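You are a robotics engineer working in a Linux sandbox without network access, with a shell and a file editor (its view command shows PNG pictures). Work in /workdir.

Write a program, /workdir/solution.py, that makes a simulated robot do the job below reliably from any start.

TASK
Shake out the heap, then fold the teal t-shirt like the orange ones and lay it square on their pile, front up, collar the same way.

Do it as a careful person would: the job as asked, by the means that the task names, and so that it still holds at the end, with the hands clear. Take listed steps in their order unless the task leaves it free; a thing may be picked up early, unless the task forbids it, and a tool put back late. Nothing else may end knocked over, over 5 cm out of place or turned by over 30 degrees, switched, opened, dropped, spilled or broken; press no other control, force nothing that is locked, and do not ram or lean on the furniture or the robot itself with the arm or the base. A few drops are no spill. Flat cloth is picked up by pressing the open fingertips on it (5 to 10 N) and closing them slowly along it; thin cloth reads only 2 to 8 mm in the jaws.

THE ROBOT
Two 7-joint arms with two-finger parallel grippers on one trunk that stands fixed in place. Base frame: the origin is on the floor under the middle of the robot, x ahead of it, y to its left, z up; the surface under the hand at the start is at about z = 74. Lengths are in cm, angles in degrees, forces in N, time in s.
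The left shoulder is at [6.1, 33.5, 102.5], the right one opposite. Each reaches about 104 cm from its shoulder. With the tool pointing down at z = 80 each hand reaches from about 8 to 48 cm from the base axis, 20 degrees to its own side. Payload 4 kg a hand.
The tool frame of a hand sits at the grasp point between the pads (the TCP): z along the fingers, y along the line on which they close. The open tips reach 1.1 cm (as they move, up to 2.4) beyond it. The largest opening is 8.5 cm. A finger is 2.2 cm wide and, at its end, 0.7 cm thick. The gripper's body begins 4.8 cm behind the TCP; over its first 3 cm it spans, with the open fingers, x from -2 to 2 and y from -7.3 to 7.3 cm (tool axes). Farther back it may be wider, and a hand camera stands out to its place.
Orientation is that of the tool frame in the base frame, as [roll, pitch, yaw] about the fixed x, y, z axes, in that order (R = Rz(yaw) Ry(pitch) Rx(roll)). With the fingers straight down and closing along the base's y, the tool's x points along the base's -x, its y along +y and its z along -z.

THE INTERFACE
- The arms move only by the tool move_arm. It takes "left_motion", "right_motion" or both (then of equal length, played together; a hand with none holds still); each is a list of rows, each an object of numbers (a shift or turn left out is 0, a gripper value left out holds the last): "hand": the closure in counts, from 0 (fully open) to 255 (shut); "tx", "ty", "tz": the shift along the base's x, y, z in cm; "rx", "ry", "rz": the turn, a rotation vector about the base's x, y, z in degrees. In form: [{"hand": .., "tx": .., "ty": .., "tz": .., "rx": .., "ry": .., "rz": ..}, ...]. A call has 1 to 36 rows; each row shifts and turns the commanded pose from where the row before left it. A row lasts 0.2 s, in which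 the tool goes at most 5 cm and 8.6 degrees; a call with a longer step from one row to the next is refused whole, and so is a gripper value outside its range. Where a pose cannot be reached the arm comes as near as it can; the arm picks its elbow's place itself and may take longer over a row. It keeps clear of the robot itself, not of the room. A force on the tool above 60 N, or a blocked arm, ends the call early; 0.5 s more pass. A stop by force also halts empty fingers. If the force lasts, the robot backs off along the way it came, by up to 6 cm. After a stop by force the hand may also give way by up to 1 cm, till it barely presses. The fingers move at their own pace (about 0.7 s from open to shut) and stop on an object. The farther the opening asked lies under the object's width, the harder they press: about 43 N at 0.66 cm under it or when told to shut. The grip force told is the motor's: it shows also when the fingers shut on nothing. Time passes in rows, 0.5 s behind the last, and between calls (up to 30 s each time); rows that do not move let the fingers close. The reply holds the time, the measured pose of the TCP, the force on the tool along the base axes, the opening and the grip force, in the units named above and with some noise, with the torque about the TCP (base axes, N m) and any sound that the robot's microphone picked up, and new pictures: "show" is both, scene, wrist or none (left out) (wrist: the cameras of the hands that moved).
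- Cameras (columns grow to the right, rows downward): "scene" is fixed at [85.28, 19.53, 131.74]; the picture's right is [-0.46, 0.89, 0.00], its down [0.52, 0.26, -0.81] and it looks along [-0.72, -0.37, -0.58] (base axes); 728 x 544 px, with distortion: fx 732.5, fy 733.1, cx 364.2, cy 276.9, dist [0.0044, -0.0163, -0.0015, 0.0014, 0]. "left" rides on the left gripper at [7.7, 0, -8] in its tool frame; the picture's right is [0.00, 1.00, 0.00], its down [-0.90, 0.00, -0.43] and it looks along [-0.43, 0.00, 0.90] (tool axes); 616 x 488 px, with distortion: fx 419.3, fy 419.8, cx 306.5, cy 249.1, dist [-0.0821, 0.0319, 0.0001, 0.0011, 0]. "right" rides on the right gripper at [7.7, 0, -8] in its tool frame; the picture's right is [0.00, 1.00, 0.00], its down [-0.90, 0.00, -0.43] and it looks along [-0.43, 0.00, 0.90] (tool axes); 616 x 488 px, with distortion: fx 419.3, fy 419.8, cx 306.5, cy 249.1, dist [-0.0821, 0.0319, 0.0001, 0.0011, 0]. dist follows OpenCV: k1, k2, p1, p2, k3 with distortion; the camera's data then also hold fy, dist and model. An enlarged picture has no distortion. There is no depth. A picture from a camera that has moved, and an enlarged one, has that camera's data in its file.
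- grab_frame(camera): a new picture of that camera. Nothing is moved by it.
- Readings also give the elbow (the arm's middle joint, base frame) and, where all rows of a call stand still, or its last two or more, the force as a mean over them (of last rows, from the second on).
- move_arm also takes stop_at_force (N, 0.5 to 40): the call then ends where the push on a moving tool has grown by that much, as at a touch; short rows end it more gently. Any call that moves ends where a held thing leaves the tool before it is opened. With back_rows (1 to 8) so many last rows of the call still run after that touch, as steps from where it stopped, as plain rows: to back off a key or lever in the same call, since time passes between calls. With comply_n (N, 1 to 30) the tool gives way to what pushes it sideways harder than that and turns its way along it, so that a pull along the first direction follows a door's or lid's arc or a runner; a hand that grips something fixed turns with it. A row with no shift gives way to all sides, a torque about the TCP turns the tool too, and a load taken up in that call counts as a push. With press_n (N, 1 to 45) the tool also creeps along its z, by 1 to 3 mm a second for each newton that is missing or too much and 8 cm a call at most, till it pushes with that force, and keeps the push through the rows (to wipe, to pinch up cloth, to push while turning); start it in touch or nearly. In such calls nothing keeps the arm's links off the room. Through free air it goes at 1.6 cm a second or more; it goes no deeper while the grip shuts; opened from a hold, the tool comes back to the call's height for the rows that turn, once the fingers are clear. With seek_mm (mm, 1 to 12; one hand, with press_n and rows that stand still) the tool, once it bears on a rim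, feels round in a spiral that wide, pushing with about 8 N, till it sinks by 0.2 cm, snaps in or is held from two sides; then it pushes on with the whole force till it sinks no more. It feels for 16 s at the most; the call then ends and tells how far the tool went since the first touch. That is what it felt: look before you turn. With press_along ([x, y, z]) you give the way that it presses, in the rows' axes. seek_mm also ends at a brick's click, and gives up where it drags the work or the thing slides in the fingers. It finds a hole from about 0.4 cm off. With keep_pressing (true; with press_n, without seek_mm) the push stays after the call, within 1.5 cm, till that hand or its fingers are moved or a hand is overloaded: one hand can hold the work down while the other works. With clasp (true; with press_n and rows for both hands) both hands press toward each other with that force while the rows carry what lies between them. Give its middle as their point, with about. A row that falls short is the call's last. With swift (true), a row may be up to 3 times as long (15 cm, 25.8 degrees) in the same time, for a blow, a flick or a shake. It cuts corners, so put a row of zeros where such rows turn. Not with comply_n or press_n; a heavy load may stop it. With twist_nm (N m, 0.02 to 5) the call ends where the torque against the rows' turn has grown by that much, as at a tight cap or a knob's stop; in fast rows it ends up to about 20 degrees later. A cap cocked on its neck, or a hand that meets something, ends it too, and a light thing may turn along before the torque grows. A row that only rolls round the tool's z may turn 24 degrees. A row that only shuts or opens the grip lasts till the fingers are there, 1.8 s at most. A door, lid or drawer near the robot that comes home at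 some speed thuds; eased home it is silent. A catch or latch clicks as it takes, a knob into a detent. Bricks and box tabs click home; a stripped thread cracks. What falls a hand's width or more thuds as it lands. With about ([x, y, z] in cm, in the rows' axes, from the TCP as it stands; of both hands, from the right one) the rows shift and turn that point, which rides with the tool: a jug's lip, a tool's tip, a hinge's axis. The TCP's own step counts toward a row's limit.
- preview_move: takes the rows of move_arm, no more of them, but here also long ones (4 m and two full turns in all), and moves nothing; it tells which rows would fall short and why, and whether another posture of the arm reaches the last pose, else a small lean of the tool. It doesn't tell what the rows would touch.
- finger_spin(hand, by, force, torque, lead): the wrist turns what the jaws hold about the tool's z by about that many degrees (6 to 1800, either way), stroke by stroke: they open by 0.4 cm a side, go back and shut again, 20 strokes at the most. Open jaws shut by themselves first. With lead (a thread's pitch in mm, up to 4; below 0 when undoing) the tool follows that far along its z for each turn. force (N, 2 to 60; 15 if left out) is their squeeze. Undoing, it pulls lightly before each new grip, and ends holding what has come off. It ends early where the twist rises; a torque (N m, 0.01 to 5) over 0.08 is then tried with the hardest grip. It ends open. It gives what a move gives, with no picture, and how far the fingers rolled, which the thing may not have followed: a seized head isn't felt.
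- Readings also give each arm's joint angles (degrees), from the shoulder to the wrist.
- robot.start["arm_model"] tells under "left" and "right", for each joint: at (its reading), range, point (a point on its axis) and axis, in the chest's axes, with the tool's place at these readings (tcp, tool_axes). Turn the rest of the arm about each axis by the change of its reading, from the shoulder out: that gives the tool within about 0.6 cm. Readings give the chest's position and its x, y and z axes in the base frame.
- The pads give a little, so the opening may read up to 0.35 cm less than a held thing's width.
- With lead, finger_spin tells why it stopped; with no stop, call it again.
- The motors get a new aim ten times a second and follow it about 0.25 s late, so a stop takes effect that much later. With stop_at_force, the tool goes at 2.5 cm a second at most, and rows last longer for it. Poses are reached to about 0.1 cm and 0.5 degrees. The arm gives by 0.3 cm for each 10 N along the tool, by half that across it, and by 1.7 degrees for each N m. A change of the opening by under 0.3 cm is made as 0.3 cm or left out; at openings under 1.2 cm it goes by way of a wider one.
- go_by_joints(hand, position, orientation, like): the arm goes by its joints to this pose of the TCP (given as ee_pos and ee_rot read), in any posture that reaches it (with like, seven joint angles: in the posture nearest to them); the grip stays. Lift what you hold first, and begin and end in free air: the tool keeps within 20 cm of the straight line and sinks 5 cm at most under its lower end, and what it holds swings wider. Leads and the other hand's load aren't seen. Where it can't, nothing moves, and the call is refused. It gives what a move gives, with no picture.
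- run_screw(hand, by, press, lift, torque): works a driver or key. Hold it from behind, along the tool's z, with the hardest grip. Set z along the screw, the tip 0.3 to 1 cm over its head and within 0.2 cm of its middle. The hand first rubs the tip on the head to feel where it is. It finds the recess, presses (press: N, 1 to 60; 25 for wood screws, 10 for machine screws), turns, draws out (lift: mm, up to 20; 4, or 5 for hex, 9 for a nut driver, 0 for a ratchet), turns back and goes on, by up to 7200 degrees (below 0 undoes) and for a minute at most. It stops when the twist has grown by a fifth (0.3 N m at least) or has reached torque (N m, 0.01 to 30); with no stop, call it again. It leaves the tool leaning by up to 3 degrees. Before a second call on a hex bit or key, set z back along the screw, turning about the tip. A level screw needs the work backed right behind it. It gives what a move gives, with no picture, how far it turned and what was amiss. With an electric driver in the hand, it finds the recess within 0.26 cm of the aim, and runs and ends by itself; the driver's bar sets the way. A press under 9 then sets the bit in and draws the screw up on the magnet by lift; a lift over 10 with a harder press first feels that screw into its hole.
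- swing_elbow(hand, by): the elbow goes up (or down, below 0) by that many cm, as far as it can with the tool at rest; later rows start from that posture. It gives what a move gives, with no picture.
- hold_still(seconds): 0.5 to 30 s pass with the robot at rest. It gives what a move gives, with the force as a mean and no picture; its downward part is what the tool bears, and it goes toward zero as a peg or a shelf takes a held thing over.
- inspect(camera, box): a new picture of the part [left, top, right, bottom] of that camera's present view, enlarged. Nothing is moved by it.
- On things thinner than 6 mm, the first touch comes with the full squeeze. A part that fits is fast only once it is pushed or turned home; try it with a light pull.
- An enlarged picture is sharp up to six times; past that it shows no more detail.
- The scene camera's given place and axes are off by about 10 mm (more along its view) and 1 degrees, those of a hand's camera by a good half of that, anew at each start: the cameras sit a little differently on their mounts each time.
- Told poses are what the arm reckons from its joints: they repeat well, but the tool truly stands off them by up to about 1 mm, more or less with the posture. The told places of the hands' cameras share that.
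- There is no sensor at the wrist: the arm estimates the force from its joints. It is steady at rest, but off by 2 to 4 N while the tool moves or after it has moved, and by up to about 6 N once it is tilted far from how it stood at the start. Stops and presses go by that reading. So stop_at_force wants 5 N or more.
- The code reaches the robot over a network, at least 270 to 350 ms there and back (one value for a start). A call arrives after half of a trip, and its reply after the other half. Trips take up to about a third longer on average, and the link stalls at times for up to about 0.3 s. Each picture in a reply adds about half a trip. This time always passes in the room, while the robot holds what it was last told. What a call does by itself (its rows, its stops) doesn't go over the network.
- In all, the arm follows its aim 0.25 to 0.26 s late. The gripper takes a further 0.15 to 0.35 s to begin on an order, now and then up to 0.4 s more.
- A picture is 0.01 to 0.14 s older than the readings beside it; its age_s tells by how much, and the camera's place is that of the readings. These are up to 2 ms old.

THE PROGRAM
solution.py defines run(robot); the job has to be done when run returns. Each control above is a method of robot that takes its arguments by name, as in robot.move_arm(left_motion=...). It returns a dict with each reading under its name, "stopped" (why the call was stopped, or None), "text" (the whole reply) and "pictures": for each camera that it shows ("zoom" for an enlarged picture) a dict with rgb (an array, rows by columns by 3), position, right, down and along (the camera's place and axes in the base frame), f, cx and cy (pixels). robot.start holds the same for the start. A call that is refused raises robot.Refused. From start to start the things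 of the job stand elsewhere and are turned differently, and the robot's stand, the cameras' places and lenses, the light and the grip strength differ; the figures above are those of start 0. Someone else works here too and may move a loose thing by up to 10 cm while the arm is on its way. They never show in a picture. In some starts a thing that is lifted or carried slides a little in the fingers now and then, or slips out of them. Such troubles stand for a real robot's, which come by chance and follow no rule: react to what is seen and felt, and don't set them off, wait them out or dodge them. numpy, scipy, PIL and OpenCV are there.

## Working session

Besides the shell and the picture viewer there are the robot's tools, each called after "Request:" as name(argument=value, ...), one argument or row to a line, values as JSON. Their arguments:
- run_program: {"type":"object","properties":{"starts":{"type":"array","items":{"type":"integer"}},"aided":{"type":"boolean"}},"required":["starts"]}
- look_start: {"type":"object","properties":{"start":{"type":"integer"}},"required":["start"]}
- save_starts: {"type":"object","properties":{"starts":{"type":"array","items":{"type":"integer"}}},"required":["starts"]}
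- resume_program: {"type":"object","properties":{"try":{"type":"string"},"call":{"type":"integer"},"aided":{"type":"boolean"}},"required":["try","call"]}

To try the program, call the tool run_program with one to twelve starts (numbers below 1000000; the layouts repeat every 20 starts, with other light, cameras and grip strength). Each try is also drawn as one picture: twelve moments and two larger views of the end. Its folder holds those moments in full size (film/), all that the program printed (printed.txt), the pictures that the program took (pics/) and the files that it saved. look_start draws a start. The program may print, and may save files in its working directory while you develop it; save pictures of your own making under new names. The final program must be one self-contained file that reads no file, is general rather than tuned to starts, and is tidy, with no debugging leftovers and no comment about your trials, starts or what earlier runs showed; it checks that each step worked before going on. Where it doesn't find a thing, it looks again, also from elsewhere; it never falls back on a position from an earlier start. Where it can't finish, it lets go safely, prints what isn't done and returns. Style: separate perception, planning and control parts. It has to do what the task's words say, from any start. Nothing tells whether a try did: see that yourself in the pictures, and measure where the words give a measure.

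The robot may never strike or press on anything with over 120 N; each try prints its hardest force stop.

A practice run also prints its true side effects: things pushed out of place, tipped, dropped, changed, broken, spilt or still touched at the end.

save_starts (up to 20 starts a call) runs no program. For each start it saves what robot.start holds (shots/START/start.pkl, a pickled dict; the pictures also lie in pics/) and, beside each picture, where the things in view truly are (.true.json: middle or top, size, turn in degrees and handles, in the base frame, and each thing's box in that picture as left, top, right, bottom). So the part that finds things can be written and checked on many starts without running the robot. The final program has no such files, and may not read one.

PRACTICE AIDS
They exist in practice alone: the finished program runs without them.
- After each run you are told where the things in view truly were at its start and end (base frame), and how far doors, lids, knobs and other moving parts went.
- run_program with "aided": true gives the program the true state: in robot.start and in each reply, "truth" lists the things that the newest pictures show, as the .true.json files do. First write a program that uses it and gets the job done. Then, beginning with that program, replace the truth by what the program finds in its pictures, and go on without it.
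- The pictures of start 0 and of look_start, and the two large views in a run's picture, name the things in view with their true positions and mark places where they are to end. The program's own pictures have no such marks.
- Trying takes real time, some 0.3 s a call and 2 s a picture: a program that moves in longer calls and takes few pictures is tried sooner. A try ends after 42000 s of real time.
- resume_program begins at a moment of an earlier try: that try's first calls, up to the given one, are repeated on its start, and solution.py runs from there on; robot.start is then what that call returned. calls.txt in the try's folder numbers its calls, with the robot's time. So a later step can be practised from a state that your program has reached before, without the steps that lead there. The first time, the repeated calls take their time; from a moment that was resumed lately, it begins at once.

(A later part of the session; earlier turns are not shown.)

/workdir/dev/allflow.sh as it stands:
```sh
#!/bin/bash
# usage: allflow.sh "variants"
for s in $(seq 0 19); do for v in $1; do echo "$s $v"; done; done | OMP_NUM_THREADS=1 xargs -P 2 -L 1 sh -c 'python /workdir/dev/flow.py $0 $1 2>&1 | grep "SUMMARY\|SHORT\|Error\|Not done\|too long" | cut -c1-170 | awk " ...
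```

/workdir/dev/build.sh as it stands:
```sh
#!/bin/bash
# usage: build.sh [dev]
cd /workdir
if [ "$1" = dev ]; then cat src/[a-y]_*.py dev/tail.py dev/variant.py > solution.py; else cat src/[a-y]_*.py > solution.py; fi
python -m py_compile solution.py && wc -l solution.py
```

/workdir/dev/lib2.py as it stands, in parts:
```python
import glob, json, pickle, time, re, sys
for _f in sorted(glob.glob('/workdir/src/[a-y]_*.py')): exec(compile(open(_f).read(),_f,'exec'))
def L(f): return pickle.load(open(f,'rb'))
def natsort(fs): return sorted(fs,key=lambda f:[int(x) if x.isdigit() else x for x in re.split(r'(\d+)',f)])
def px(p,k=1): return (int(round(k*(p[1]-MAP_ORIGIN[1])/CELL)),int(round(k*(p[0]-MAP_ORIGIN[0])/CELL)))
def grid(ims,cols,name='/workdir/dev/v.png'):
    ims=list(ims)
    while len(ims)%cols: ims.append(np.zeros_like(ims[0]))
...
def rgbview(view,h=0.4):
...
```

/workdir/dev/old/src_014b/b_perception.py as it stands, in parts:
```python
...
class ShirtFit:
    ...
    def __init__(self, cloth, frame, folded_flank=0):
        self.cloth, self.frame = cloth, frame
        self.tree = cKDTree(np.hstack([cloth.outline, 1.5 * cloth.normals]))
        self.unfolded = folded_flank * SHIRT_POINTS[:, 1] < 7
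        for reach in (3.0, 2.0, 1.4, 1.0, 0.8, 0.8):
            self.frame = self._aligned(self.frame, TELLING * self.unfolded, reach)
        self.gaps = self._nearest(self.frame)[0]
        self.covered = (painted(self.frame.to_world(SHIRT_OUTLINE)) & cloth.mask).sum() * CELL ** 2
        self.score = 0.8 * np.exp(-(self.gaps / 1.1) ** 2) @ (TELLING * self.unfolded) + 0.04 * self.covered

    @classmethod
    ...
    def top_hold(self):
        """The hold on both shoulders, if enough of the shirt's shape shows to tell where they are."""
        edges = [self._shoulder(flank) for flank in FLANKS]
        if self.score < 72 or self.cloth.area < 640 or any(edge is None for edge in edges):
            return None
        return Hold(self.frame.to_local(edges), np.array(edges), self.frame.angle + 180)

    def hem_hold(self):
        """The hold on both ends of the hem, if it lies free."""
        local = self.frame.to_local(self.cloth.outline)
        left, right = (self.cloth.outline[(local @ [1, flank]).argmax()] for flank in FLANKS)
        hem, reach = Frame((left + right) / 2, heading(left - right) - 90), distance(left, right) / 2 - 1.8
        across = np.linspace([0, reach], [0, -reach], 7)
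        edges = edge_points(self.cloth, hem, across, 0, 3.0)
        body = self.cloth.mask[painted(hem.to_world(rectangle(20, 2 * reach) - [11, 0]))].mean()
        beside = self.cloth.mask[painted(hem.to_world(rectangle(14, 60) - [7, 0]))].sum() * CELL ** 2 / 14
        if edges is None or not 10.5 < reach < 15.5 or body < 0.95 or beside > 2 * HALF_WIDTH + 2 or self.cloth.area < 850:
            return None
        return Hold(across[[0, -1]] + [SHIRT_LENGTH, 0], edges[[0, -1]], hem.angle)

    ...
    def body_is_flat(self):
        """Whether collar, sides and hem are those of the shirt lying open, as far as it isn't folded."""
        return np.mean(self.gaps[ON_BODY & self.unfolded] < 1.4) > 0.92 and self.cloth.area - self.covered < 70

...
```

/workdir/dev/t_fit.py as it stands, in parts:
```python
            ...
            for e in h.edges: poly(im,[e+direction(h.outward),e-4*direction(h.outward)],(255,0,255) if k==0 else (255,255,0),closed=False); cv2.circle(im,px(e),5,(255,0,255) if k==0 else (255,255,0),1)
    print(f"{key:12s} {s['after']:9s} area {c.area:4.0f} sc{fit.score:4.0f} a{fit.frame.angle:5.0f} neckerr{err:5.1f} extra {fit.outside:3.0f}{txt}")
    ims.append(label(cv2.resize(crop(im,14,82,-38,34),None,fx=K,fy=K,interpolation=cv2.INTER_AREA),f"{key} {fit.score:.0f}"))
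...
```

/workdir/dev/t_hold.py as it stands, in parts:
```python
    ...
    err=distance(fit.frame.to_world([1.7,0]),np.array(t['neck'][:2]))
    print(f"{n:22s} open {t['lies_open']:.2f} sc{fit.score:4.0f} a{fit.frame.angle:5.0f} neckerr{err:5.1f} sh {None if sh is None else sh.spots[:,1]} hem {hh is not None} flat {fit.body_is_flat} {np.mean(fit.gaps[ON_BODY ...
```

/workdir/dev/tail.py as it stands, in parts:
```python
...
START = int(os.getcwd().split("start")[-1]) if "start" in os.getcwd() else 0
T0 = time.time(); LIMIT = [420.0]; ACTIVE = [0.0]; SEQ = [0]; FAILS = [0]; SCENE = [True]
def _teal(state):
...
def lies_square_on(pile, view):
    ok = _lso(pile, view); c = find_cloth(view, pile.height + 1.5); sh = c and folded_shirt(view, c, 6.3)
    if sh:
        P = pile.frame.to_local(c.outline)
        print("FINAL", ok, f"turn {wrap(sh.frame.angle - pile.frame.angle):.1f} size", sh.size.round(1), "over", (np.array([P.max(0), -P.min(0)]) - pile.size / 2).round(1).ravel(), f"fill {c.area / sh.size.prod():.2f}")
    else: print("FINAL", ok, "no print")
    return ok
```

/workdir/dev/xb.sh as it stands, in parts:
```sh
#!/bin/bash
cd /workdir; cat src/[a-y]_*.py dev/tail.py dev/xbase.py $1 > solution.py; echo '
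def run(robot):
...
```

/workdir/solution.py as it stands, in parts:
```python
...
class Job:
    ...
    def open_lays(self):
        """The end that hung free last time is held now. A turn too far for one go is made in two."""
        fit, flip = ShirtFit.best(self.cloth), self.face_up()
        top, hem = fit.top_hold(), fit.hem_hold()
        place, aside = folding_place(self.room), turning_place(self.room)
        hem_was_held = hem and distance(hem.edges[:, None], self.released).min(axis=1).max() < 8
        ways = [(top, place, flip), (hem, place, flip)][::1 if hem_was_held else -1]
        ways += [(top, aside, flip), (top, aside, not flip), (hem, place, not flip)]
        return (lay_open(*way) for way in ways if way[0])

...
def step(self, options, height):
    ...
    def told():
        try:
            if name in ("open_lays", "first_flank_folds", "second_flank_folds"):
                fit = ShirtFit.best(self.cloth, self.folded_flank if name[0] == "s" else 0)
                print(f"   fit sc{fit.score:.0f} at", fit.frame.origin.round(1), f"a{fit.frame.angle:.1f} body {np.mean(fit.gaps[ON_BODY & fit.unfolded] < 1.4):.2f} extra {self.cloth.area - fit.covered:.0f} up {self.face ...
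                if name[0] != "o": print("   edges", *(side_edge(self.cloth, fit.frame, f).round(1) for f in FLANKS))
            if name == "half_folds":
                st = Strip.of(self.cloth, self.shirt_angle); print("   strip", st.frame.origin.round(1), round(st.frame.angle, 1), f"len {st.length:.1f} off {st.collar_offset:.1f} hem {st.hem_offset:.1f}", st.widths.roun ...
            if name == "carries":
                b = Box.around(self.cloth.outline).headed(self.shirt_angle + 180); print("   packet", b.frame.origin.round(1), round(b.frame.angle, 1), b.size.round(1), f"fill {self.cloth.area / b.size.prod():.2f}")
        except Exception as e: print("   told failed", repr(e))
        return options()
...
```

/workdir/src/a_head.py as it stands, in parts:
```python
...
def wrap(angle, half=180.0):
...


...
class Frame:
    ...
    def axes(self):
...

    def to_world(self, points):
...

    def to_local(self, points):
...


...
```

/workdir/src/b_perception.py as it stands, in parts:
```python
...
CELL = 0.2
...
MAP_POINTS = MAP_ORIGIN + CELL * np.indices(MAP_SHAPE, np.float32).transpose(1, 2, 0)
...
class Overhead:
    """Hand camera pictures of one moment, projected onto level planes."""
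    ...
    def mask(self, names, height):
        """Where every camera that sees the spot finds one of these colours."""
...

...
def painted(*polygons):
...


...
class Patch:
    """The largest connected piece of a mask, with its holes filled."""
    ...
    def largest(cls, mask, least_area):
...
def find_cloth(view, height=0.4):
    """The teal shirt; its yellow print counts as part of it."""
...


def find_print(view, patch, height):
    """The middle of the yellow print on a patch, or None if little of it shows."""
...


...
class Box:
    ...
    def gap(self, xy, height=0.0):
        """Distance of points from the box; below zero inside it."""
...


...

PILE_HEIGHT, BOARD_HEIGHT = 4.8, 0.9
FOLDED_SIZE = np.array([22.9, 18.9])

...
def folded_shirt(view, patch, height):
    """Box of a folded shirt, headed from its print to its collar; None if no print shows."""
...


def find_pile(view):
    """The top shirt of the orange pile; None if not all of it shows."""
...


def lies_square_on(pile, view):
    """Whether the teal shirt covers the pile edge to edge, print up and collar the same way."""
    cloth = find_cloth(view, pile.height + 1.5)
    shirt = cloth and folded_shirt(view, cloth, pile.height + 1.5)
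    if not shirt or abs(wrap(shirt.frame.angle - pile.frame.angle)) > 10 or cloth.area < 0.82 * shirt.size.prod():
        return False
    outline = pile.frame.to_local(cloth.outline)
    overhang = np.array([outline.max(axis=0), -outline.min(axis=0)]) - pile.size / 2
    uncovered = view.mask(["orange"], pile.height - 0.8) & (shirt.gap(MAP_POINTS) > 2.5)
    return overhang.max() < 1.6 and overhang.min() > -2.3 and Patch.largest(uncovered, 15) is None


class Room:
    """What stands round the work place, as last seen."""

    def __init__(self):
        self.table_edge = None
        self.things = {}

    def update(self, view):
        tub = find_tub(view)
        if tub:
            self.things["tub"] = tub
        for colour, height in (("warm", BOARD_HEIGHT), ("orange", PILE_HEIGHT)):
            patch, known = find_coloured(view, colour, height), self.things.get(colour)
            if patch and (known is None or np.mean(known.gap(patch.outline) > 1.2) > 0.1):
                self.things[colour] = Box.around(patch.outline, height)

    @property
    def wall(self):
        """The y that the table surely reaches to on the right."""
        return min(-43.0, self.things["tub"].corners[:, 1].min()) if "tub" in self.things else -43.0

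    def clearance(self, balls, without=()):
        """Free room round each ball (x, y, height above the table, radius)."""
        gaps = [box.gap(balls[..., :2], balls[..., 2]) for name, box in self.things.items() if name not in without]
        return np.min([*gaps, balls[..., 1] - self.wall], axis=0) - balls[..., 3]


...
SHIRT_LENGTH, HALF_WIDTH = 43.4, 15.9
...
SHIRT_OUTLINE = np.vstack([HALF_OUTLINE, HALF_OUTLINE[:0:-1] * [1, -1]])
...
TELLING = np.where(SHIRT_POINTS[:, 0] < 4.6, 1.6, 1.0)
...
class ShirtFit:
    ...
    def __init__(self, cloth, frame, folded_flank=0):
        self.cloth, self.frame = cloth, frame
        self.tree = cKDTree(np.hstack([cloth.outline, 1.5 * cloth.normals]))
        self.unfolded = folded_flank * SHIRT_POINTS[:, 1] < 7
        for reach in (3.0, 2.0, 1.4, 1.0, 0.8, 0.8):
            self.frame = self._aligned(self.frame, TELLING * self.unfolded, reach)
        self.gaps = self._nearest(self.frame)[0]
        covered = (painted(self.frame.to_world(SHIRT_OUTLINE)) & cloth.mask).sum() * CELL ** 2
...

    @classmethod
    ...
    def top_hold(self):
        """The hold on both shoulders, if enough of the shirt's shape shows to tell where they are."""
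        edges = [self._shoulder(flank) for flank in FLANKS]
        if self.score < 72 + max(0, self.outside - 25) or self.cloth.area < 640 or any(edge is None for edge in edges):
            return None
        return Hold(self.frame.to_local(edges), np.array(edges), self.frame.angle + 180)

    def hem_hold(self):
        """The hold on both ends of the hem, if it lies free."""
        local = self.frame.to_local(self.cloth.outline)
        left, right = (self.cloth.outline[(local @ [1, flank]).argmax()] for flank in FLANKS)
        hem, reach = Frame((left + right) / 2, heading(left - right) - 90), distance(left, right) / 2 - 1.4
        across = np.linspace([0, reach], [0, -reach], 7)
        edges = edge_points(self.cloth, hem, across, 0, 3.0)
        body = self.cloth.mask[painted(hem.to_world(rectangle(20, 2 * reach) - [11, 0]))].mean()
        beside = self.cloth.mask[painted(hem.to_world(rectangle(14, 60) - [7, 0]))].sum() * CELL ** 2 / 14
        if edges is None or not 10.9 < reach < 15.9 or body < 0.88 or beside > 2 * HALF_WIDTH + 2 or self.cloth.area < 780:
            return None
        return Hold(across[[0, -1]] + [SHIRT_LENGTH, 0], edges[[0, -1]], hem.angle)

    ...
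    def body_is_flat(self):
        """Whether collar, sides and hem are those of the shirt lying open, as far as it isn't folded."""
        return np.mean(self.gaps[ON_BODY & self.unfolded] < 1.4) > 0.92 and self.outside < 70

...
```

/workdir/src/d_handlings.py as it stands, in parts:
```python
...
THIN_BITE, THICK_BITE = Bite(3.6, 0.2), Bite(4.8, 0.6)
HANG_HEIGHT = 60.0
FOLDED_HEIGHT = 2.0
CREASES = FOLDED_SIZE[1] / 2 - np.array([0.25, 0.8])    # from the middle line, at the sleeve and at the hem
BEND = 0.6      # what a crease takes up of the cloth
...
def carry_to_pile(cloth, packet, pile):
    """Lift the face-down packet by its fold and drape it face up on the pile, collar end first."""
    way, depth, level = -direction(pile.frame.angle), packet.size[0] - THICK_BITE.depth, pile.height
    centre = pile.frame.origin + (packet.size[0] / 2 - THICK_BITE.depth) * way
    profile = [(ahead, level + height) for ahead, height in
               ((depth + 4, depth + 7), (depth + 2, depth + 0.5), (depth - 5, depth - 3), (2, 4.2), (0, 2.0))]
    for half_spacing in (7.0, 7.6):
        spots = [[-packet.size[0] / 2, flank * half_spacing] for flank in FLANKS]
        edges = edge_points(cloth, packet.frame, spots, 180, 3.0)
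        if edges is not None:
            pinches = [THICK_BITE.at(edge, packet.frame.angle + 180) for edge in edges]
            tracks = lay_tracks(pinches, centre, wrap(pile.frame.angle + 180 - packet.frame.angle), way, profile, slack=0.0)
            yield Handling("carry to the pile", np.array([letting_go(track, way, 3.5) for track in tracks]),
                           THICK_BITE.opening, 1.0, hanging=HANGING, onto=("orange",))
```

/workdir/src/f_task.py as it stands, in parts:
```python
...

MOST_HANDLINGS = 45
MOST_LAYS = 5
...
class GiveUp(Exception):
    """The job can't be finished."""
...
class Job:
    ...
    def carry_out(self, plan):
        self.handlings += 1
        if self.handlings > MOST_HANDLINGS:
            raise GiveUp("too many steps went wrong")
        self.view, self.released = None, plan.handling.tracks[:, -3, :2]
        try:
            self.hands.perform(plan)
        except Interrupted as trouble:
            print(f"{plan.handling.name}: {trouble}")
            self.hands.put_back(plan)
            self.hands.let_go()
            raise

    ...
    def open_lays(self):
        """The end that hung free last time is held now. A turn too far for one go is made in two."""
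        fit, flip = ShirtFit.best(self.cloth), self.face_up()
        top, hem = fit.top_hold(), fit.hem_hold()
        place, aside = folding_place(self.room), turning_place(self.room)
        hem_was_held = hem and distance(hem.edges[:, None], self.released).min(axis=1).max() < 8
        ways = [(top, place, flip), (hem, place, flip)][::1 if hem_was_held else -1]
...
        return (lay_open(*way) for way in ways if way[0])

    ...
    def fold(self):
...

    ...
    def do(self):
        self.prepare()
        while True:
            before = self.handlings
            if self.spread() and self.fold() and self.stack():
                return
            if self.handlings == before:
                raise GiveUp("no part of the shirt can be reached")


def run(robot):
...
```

View /workdir/dev/v1.png

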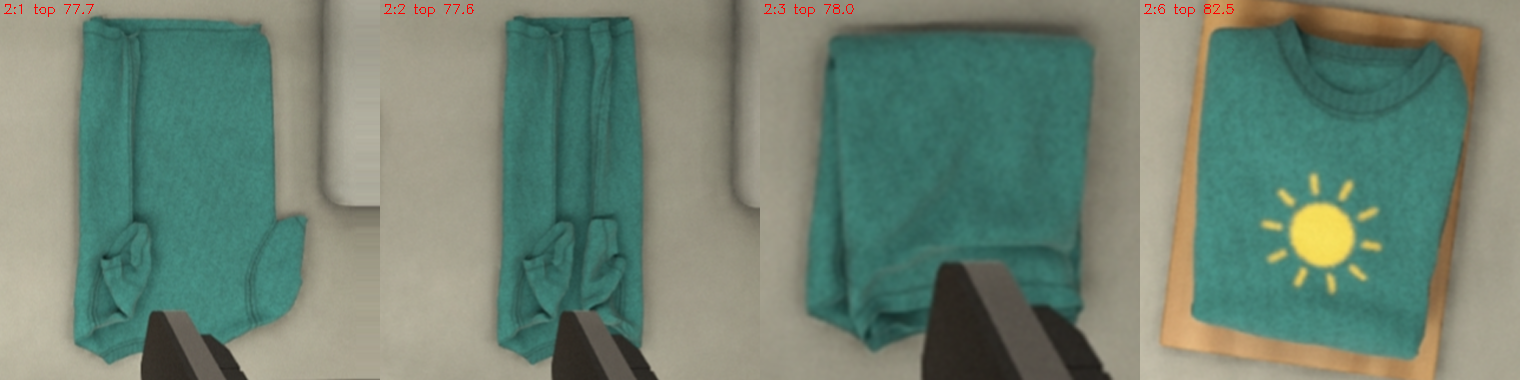

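View /workdir/dev/v.png

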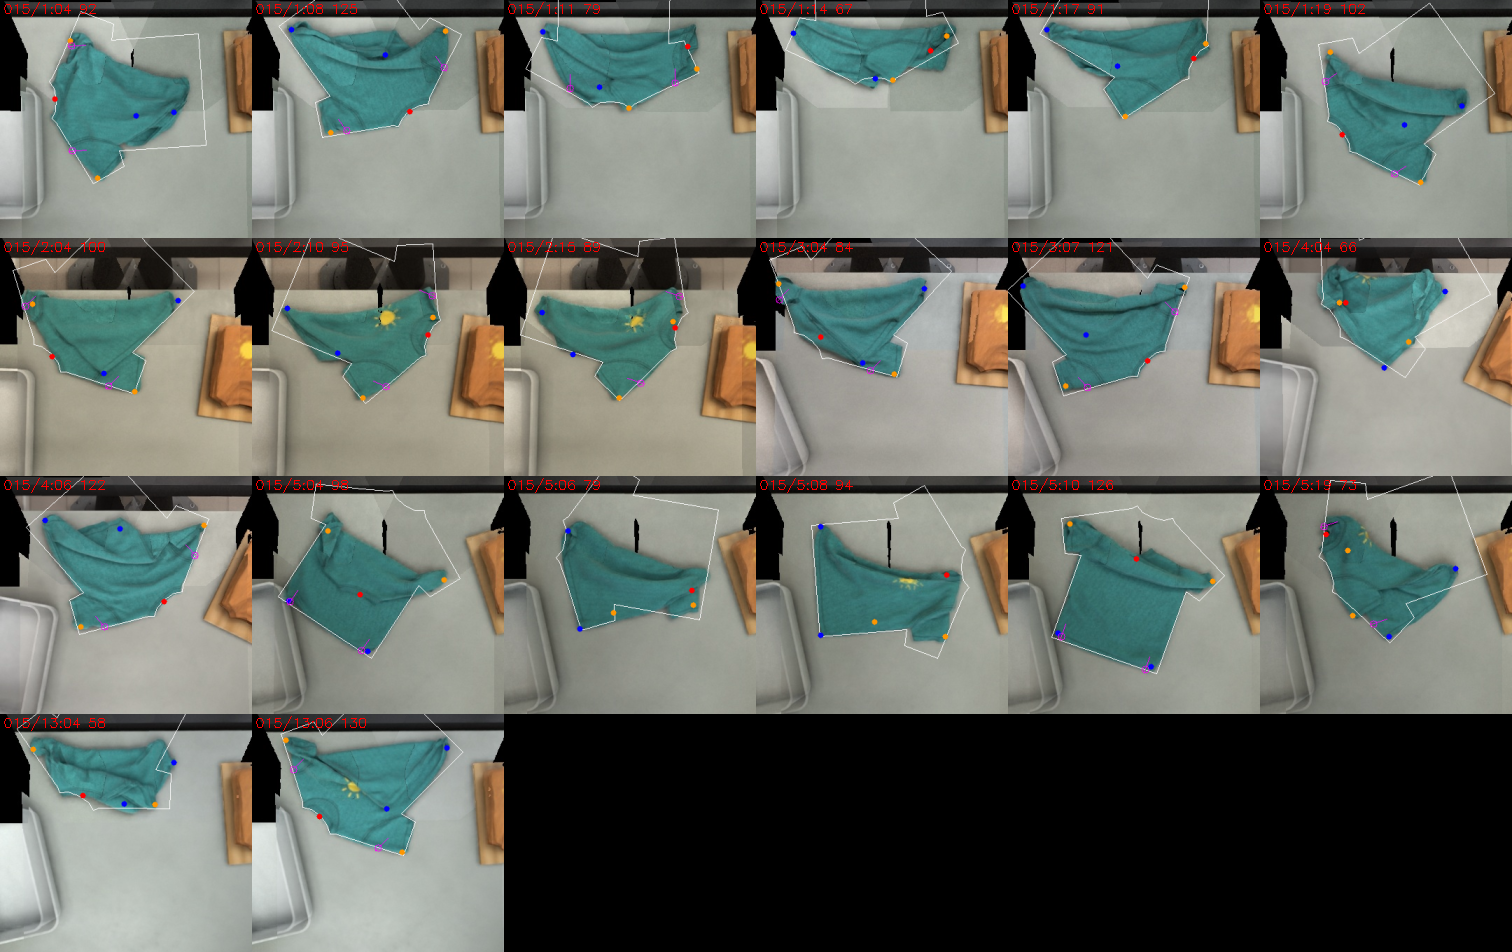

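```bash
cd /workdir && python - <<'EOF'
def sub(f, a, b):
    s = open(f).read(); assert s.count(a) == 1, (f, a, s.count(a)); open(f, 'w').write(s.replace(a, b))
P,T='src/b_perception.py','src/f_task.py'
sub(P,'''        self.covered = (painted(self.frame.to_world(SHIRT_OUTLINE)) & cloth.mask).sum() * CELL ** 2
        self.score = 0.8 * np.exp(-(self.gaps / 1.1) ** 2) @ (TELLING * self.unfolded) + 0.04 * self.covered
''','''        covered = (painted(self.frame.to_world(SHIRT_OUTLINE)) & cloth.mask).sum() * CELL ** 2
        self.outside = cloth.area - covered
        self.score = 0.8 * np.exp(-(self.gaps / 1.1) ** 2) @ (TELLING * self.unfolded) + 0.04 * covered
''')
sub(P,'self.cloth.area - self.covered < 70','self.outside < 70')
sub(P,'if self.score < 72 or self.cloth.area < 640 or any(','if self.score < 72 + max(0, self.outside - 25) or self.cloth.area < 640 or any(')
sub(P,'body < 0.95 or beside > 2 * HALF_WIDTH + 2 or self.cloth.area < 850','body < 0.88 or beside > 2 * HALF_WIDTH + 2 or self.cloth.area < 780')
sub(T,'''        ways += [(top, aside, flip), (top, aside, not flip), (hem, place, not flip)]
''','''        ways += [(hold, aside, over) for over in (flip, not flip) for hold in (top, hem)]
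''')
for f in ('dev/tail.py','dev/t_fit.py'):
    s=open(f).read(); open(f,'w').write(s.replace('self.cloth.area - fit.covered','fit.outside').replace('c.area-fit.covered','fit.outside'))
EOF
K=0.5 C=9 python dev/t_fit.py 'stretch|lay open' | cut -c1-110 > /tmp/o.txt; awk '{print}' /tmp/o.txt | grep "stretch" | grep -v "T$" ; echo; grep "lay open" /tmp/o.txt | grep -v "H.*T"
cat > /tmp/t.py <<'EOF'
exec(open('/workdir/dev/lib2.py').read())
for run,s,n in (('014',7,17),('014',9,16),('015',3,16),('015',4,15),('015',5,17),('015',13,17),('020',2,6)):
    d=L(f'/workdir/runs/{run}_start{s}/look{n-2:02d}.pkl'); p=find_pile(Overhead(d['pictures']))
    d=L(f'/workdir/runs/{run}_start{s}/look{n:02d}.pkl'); v=Overhead(d['pictures']); c=find_cloth(v,6.8); b=folded_shirt(v,c,6.8)
    P=b.frame.to_local(c.outline); N=c.normals@b.frame.axes.T
    out=[]
    for w in ([0,1],[0,-1],[-1,0]):
        e=(P@w)[N@w>0.8]; out.append(round(float((P@w).max()-np.median(e)),1))
    Q=p.frame.to_local(c.outline)
    print(run,s,b.size.round(1),out,(np.array([Q.max(0),-Q.min(0)])-p.size/2).round(1).ravel(), 'sun',b.frame.to_local(find_print(v,c,8)).round(1))
EOF
python /tmp/t.py
```

```text
014/0:04     stretch   area  618 sc  64 a  111 neckerr  2.8 extra   5
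014/0:09     stretch   area  823 sc  92 a   97 neckerr 38.3 extra  34
014/2:06     stretch   area  742 sc  82 a  137 neckerr  3.6 extra  38
014/7:09     stretch   area  933 sc 107 a    8 neckerr 23.2 extra  20 [13.0, -13.0]H
014/9:04     stretch   area  599 sc  68 a  123 neckerr  9.3 extra   5
014/13:04    stretch   area  912 sc  82 a  -11 neckerr 23.8 extra   2
014/13:09    stretch   area  507 sc  71 a  174 neckerr 19.9 extra  25
014/13:11    stretch   area  445 sc  66 a  178 neckerr 21.1 extra  12
014/13:13    stretch   area  552 sc  62 a  127 neckerr  6.8 extra  78
014/13:14    stretch   area  606 sc  62 a  -90 neckerr 14.5 extra  36
014/16:04    stretch   area  592 sc  62 a  104 neckerr  3.5 extra   9
015/1:11     stretch   area  750 sc  79 a  179 neckerr 26.8 extra  62
015/1:14     stretch   area  586 sc  67 a -178 neckerr 18.0 extra  45
015/1:17     stretch   area  697 sc  91 a -120 neckerr  0.3 extra  34
015/4:04     stretch   area  631 sc  66 a  120 neckerr  5.1 extra   4
015/5:04     stretch   area  890 sc  98 a  -33 neckerr 28.6 extra  11 [12.0, -12.0]H
015/5:06     stretch   area  757 sc  79 a   80 neckerr 38.9 extra  31
015/5:08     stretch   area  843 sc  94 a  -86 neckerr  4.4 extra   2
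015/5:10     stretch   area 1098 sc 126 a  -19 neckerr 12.8 extra   7 [13.0, -13.0]H
015/5:19     stretch   area  702 sc  73 a  110 neckerr 10.8 extra  53
015/13:04    stretch   area  557 sc  58 a  152 neckerr  1.1 extra  28

014/7:07     lay open  area 1222 sc 119 a  113 neckerr  5.3 extra   4 [13.0, -15.0]T
014/9:09     lay open  area 1082 sc 110 a   19 neckerr 14.1 extra   4 [14.0, -14.0]H
015/1:05     lay open  area 1207 sc 113 a   24 neckerr  5.2 extra   4 [15.0, -15.0]T
015/1:12     lay open  area  646 sc  77 a    8 neckerr 40.2 extra  15
015/2:16     lay open  area 1107 sc 126 a    4 neckerr  0.7 extra   5 [12.0, -12.0]H
015/3:05     lay open  area 1107 sc 128 a  111 neckerr 15.6 extra   8 [14.0, -14.0]H
015/5:20     lay open  area  677 sc  75 a  -74 neckerr 46.6 extra  38
014 7 [22.1 20.2] [0.4, 1.0, 0.3] [ 0.3  1.1 -0.8  0.5] sun [-3.4  0.6]
014 9 [22.3 19.6] [1.1, 0.2, 0.3] [-0.1  0.9 -0.4 -0.1] sun [-3.7 -1.3]
015 3 [22. 21.] [0.6, 1.0, 0.3] [ 0.8  1.  -1.6  1.1] sun [-3.2  0.4]
015 4 [21.9 20.7] [1.0, 0.8, 0.2] [ 0.2  0.9 -1.   0.9] sun [-3.2 -0.3]
015 5 [22.8 20.5] [1.7, 0.5, 0.1] [ 1.1  1.7 -0.4 -0.3] sun [-2.7 -1.4]
015 13 [22.4 19.5] [0.4, 0.3, 0.4] [ 0.4  1.2 -1.2  0.3] sun [-3.4 -0.9]
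020 2 [22.3 18.9] [0.8, 0.6, 0.1] [ 0.3 -0.1 -0.6  0. ] sun [-3.3 -0.6]
```

```bash
cd /workdir && python - <<'EOF'
def sub(f, a, b):
    s = open(f).read(); assert s.count(a) == 1, (f, a, s.count(a)); open(f, 'w').write(s.replace(a, b))
P,D,T='src/b_perception.py','src/d_handlings.py','src/f_task.py'
s=open(P).read()
i,j=s.index('def lies_square_on('),s.index('class Room:')
s=s[:i]+'''def sticking_out(cloth, box):
    """How far any part reaches beyond the straight run of the packet's two sides and its fold."""
    outline, normals = box.frame.to_local(cloth.outline), cloth.normals @ box.frame.axes.T
    return max((outline @ way).max() - np.median((outline @ way)[normals @ way > 0.8]) for way in ([0, 1], [0, -1], [-1, 0]))


def lies_square_on(pile, view):
    """Whether the teal shirt covers the pile neatly and edge to edge, print up and collar the same way."""
    height = pile.height + FOLDED_HEIGHT
    cloth = find_cloth(view, height)
    shirt = cloth and folded_shirt(view, cloth, height)
    if not shirt or abs(wrap(shirt.frame.angle - pile.frame.angle)) > 8 or cloth.area < 0.84 * shirt.size.prod():
        return False
    outline = pile.frame.to_local(cloth.outline)
    overhang = np.array([outline.max(axis=0), -outline.min(axis=0)]) - pile.size / 2
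    uncovered = view.mask(["orange"], pile.height - 0.8) & (shirt.gap(MAP_POINTS) > 2.5)
    return (np.abs(overhang).max() < 2.0 and np.abs(shirt.size - pile.size).max() < 2.2
            and sticking_out(cloth, shirt) < 1.35 and Patch.largest(uncovered, 15) is None)


'''+s[j:]
s=s.replace('PILE_HEIGHT, BOARD_HEIGHT = 4.8, 0.9\nFOLDED_SIZE = np.array([22.9, 18.9])','PILE_HEIGHT, BOARD_HEIGHT = 4.8, 0.9\nFOLDED_SIZE, FOLDED_HEIGHT = np.array([22.9, 18.9]), 2.0')
open(P,'w').write(s)
sub(D,'FOLDED_HEIGHT = 2.0\n','')
sub(D,'(packet.size[0] / 2 - THICK_BITE.depth) * way','(depth + BEND - packet.size[0] / 2) * way')
sub(T,'''        self.handlings += 1
        if self.handlings > MOST_HANDLINGS:
            raise GiveUp("too many steps went wrong")
''','''        self.handlings += 1
''')
sub(T,'''        while True:
            before = self.handlings
''','''        while self.handlings < MOST_HANDLINGS:
            before = self.handlings
''')
sub(T,'''                raise GiveUp("no part of the shirt can be reached")
''','''                raise GiveUp("no part of the shirt can be reached")
        raise GiveUp("after many attempts the shirt doesn't lie neatly folded on the pile")
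''')
sub(T,'MOST_HANDLINGS = 45','MOST_HANDLINGS = 60')
s=open('dev/tail.py').read()
s=s.replace('c = find_cloth(view, pile.height + 1.5); sh = c and folded_shirt(view, c, 6.3)','c = find_cloth(view, 6.8); sh = c and folded_shirt(view, c, 6.8)').replace('f"fill {c.area / sh.size.prod():.2f}")','f"fill {c.area / sh.size.prod():.2f} out {sticking_out(c, sh):.1f}")').replace('LIMIT = [420.0]','LIMIT = [520.0]')
open('dev/tail.py','w').write(s)
EOF
dev/build.sh; sed -n 1,45p src/d_handlings.py; time dev/allflow.sh "0 3" > dev/allflow.txt; grep -c SUMMARY dev/allflow.txt; grep -v SUMMARY dev/allflow.txt | head; grep SUMMARY dev/allflow.txt | cut -d' ' -f4- | sed 's/@-\?[0-9]*//g; s/ A1[0-9]//g' | sort | uniq -c | sort -rn; dev/build.sh dev
```

```text
1472 solution.py


# ----------------------------------------------------------------------------
# Planning: what the fingertips do with the cloth
# ----------------------------------------------------------------------------

@dataclass
class Bite:
    """How open jaws stand on an edge: their opening, and how far the outer finger is outside it."""
    opening: float
    outside: float

    @property
    def depth(self):
        return self.opening - self.outside

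    def at(self, edge, outward):
        return waypoint(edge - (self.opening / 2 - self.outside) * direction(outward), 0.0, outward)


THIN_BITE, THICK_BITE = Bite(3.6, 0.2), Bite(4.8, 0.6)
HANG_HEIGHT = 60.0
CREASES = FOLDED_SIZE[1] / 2 - np.array([0.25, 0.8])    # from the middle line, at the sleeve and at the hem
BEND = 0.6      # what a crease takes up of the cloth


@dataclass
class Fold:
    """How the fingertips turn an edge over."""
    lift: float     # by which they rise more than the flap is long
    slack: float    # by which they stop short of stretching the flap
    level: float    # height at which they let go
    sweep: float    # how far they brush the edge flat


SLEEVE_FOLD, SEAM_FOLD, HEM_FOLD = Fold(-0.2, 0.8, 2.6, 3.0), Fold(1.3, -0.3, 2.6, 2.0), Fold(-1.5, -1.8, 3.4, 3.0)


def letting_go(track, way, sweep):
    """A track with the waypoints on which the opened hand sweeps the edge flat along way, and rises."""
    return [*track, *(track[-1] + [*(sweep * way), rise, 0, 0, 0] for rise in (0.2, 12))]


def footprint(outline, pinches):
    """Balls that cover a cloth's outline and the grippers at its (edge, outward) pinches."""
40
     40 ['out', 'stretch', 'open', 'open', 'flank', 'flank', 'half', 'pile']
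1545 solution.py
real	1m56.702s
user	3m42.953s
sys	0m6.333s
```

Request:
run_program(
  starts=[106,108,110,111,112,114],
  aided=true,
)

```text
start 106: the program ran to its end; ended at 337 s after 101 calls; force stops 0; side effects: none; picture: runs/021_start106/film.png
truly, at the start (base frame, cm): teal t-shirt middle [43.5, -8.7, 77.4], its own corners (two of the hem, then the upper outer ends) [[44.2, -4.3, 74.1], [46.2, -9.3, 74.2], [44.5, -20.2, 74.1], [37.7, -4.7, 74.1]], the middle of its top edge [43.4, -11.6, 79.7], 19% lying open; folded orange t-shirt middle [35.9, 25.8, 78.0], turned -92.0 degrees; laundry tub middle [57.0, -45.3, 78.2], turned -80.0 degrees; folded orange t-shirt middle [36.5, 26.4, 75.9], turned -95.0 degrees; laundry board middle [36.4, 26.3, 74.4], turned -94.0 degrees
truly, at the end (base frame, cm): teal t-shirt middle [35.1, 25.7, 80.5], its own corners (two of the hem, then the upper outer ends) [[43.7, 30.7, 79.8], [44.2, 21.6, 79.5], [36.7, 21.0, 80.7], [36.5, 25.6, 80.5]], the middle of its top edge [46.3, 22.5, 79.2], 29% lying open; folded orange t-shirt middle [35.8, 25.8, 78.0], turned -92.0 degrees; folded orange t-shirt middle [36.4, 26.4, 75.9], turned -95.0 degrees; laundry board middle [36.4, 26.3, 74.4], turned -94.0 degrees

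start 108: the program ran to its end; ended at 703 s after 203 calls; force stops 0; side effects: none; picture: runs/021_start108/film.png
truly, at the start (base frame, cm): teal t-shirt middle [48.2, -0.9, 77.2], its own corners (two of the hem, then the upper outer ends) [[56.1, -0.4, 74.1], [48.9, -1.3, 74.1], [43.3, 8.9, 74.1], [53.7, -8.6, 74.1]], the middle of its top edge [39.8, 1.3, 74.5], 21% lying open; folded orange t-shirt middle [47.0, 36.2, 78.0], turned -90.0 degrees; laundry tub middle [61.4, -33.1, 78.2], turned -99.0 degrees; folded orange t-shirt middle [47.5, 36.8, 75.9], turned -93.0 degrees; laundry board middle [47.5, 36.7, 74.4], turned -91.0 degrees
truly, at the end (base frame, cm): teal t-shirt middle [38.2, -5.5, 74.8], its own corners (two of the hem, then the upper outer ends) [[56.9, -21.5, 76.2], [58.6, 7.7, 74.3], [25.8, 17.3, 74.8], [26.3, -24.2, 74.5]], the middle of its top edge [24.6, -3.7, 74.2], 75% lying open

start 110: the program ran to its end; ended at 363 s after 115 calls; force stops 0; side effects: none; picture: runs/021_start110/film.png
truly, at the start (base frame, cm): teal t-shirt middle [43.5, -1.3, 77.4], its own corners (two of the hem, then the upper outer ends) [[42.8, -5.7, 74.1], [40.8, -0.7, 74.2], [42.5, 10.3, 74.1], [49.3, -5.2, 74.1]], the middle of its top edge [43.6, 1.6, 79.7], 18% lying open; laundry tub middle [58.5, -34.4, 78.2], turned -102.0 degrees; folded orange t-shirt middle [38.4, 35.9, 78.0], turned -91.0 degrees; folded orange t-shirt middle [39.0, 36.5, 75.9], turned -93.0 degrees; laundry board middle [39.0, 36.4, 74.4], turned -92.0 degrees
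truly, at the end (base frame, cm): teal t-shirt middle [39.1, 36.1, 80.5], its own corners (two of the hem, then the upper outer ends) [[47.4, 40.3, 79.9], [47.1, 31.7, 79.7], [42.4, 30.9, 80.7], [40.6, 42.3, 80.7]], the middle of its top edge [50.3, 36.0, 77.9], 29% lying open; folded orange t-shirt middle [38.4, 35.9, 78.0], turned -91.0 degrees; folded orange t-shirt middle [39.0, 36.5, 75.9], turned -93.0 degrees; laundry board middle [39.0, 36.4, 74.4], turned -92.0 degrees

start 111: the program ran to its end; ended at 373 s after 114 calls; force stops 0; side effects: none; picture: runs/021_start111/film.png
truly, at the start (base frame, cm): teal t-shirt middle [43.5, -1.3, 77.4], its own corners (two of the hem, then the upper outer ends) [[42.8, -5.7, 74.1], [40.8, -0.7, 74.2], [42.6, 10.3, 74.1], [49.3, -5.3, 74.1]], the middle of its top edge [43.6, 1.6, 79.7], 18% lying open; laundry tub middle [57.3, -32.9, 78.2], turned -110.0 degrees; folded orange t-shirt middle [37.7, 36.9, 78.0], turned -94.0 degrees; folded orange t-shirt middle [38.3, 37.5, 75.9], turned -96.0 degrees; laundry board middle [38.3, 37.3, 74.4], turned -95.0 degrees
truly, at the end (base frame, cm): teal t-shirt middle [36.5, 37.4, 80.4], its own corners (two of the hem, then the upper outer ends) [[45.8, 40.7, 79.6], [44.9, 33.8, 80.0], [38.1, 33.4, 80.0], [36.1, 41.1, 80.0]], the middle of its top edge [48.3, 37.4, 79.2], 28% lying open; folded orange t-shirt middle [37.7, 36.9, 78.0], turned -93.0 degrees; folded orange t-shirt middle [38.3, 37.5, 75.9], turned -96.0 degrees; laundry board middle [38.3, 37.3, 74.4], turned -95.0 degrees

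start 112: the program ran to its end; ended at 279 s after 85 calls; force stops 0; side effects: none; picture: runs/021_start112/film.png
truly, at the start (base frame, cm): teal t-shirt middle [43.5, 1.3, 77.4], its own corners (two of the hem, then the upper outer ends) [[44.2, 5.7, 74.1], [46.2, 0.7, 74.2], [44.5, -10.2, 74.1], [37.7, 5.3, 74.1]], the middle of its top edge [43.4, -1.6, 79.7], 19% lying open; folded orange t-shirt middle [45.0, 36.3, 78.0], turned -70.0 degrees; folded orange t-shirt middle [45.3, 37.1, 75.9], turned -73.0 degrees; laundry board middle [45.3, 36.9, 74.4], turned -71.0 degrees; laundry tub middle [63.2, -31.3, 78.2], turned -82.0 degrees
truly, at the end (base frame, cm): teal t-shirt middle [44.3, 36.5, 80.6], its own corners (two of the hem, then the upper outer ends) [[48.8, 44.7, 80.0], [52.1, 32.8, 79.2], [49.0, 33.7, 81.6], [46.8, 39.7, 80.5]], the middle of its top edge [55.8, 41.0, 78.8], 29% lying open; folded orange t-shirt middle [45.0, 36.3, 78.0], turned -70.0 degrees; folded orange t-shirt middle [45.3, 37.1, 75.9], turned -73.0 degrees; laundry board middle [45.3, 36.9, 74.4], turned -71.0 degrees
truly, parts that move: window handle turns from 0 (shut) to 90 (open) degrees: 0 at the start, 0 to 0 on the way, 0 at the end

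start 114: the program ran to its end; ended at 596 s after 176 calls; force stops 0; side effects: none; picture: runs/021_start114/film.png
truly, at the start (base frame, cm): teal t-shirt middle [43.5, 1.3, 77.4], its own corners (two of the hem, then the upper outer ends) [[44.2, 5.7, 74.1], [46.2, 0.7, 74.2], [44.5, -10.2, 74.1], [37.7, 5.3, 74.1]], the middle of its top edge [43.4, -1.6, 79.7], 19% lying open; folded orange t-shirt middle [39.4, 36.3, 78.0], turned -102.0 degrees; folded orange t-shirt middle [40.0, 36.8, 75.9], turned -105.0 degrees; laundry board middle [40.0, 36.7, 74.4], turned -103.0 degrees; laundry tub middle [62.2, -32.4, 78.2], turned -96.0 degrees
truly, at the end (base frame, cm): teal t-shirt middle [38.4, 36.5, 80.5], its own corners (two of the hem, then the upper outer ends) [[47.9, 39.0, 79.5], [44.9, 28.7, 80.2], [39.7, 34.0, 80.7], [43.7, 38.6, 80.6]], the middle of its top edge [49.6, 32.1, 79.2], 29% lying open; folded orange t-shirt middle [39.3, 36.3, 78.0], turned -102.0 degrees; folded orange t-shirt middle [40.0, 36.8, 75.9], turned -105.0 degrees; laundry board middle [40.0, 36.7, 74.4], turned -103.0 degrees
```

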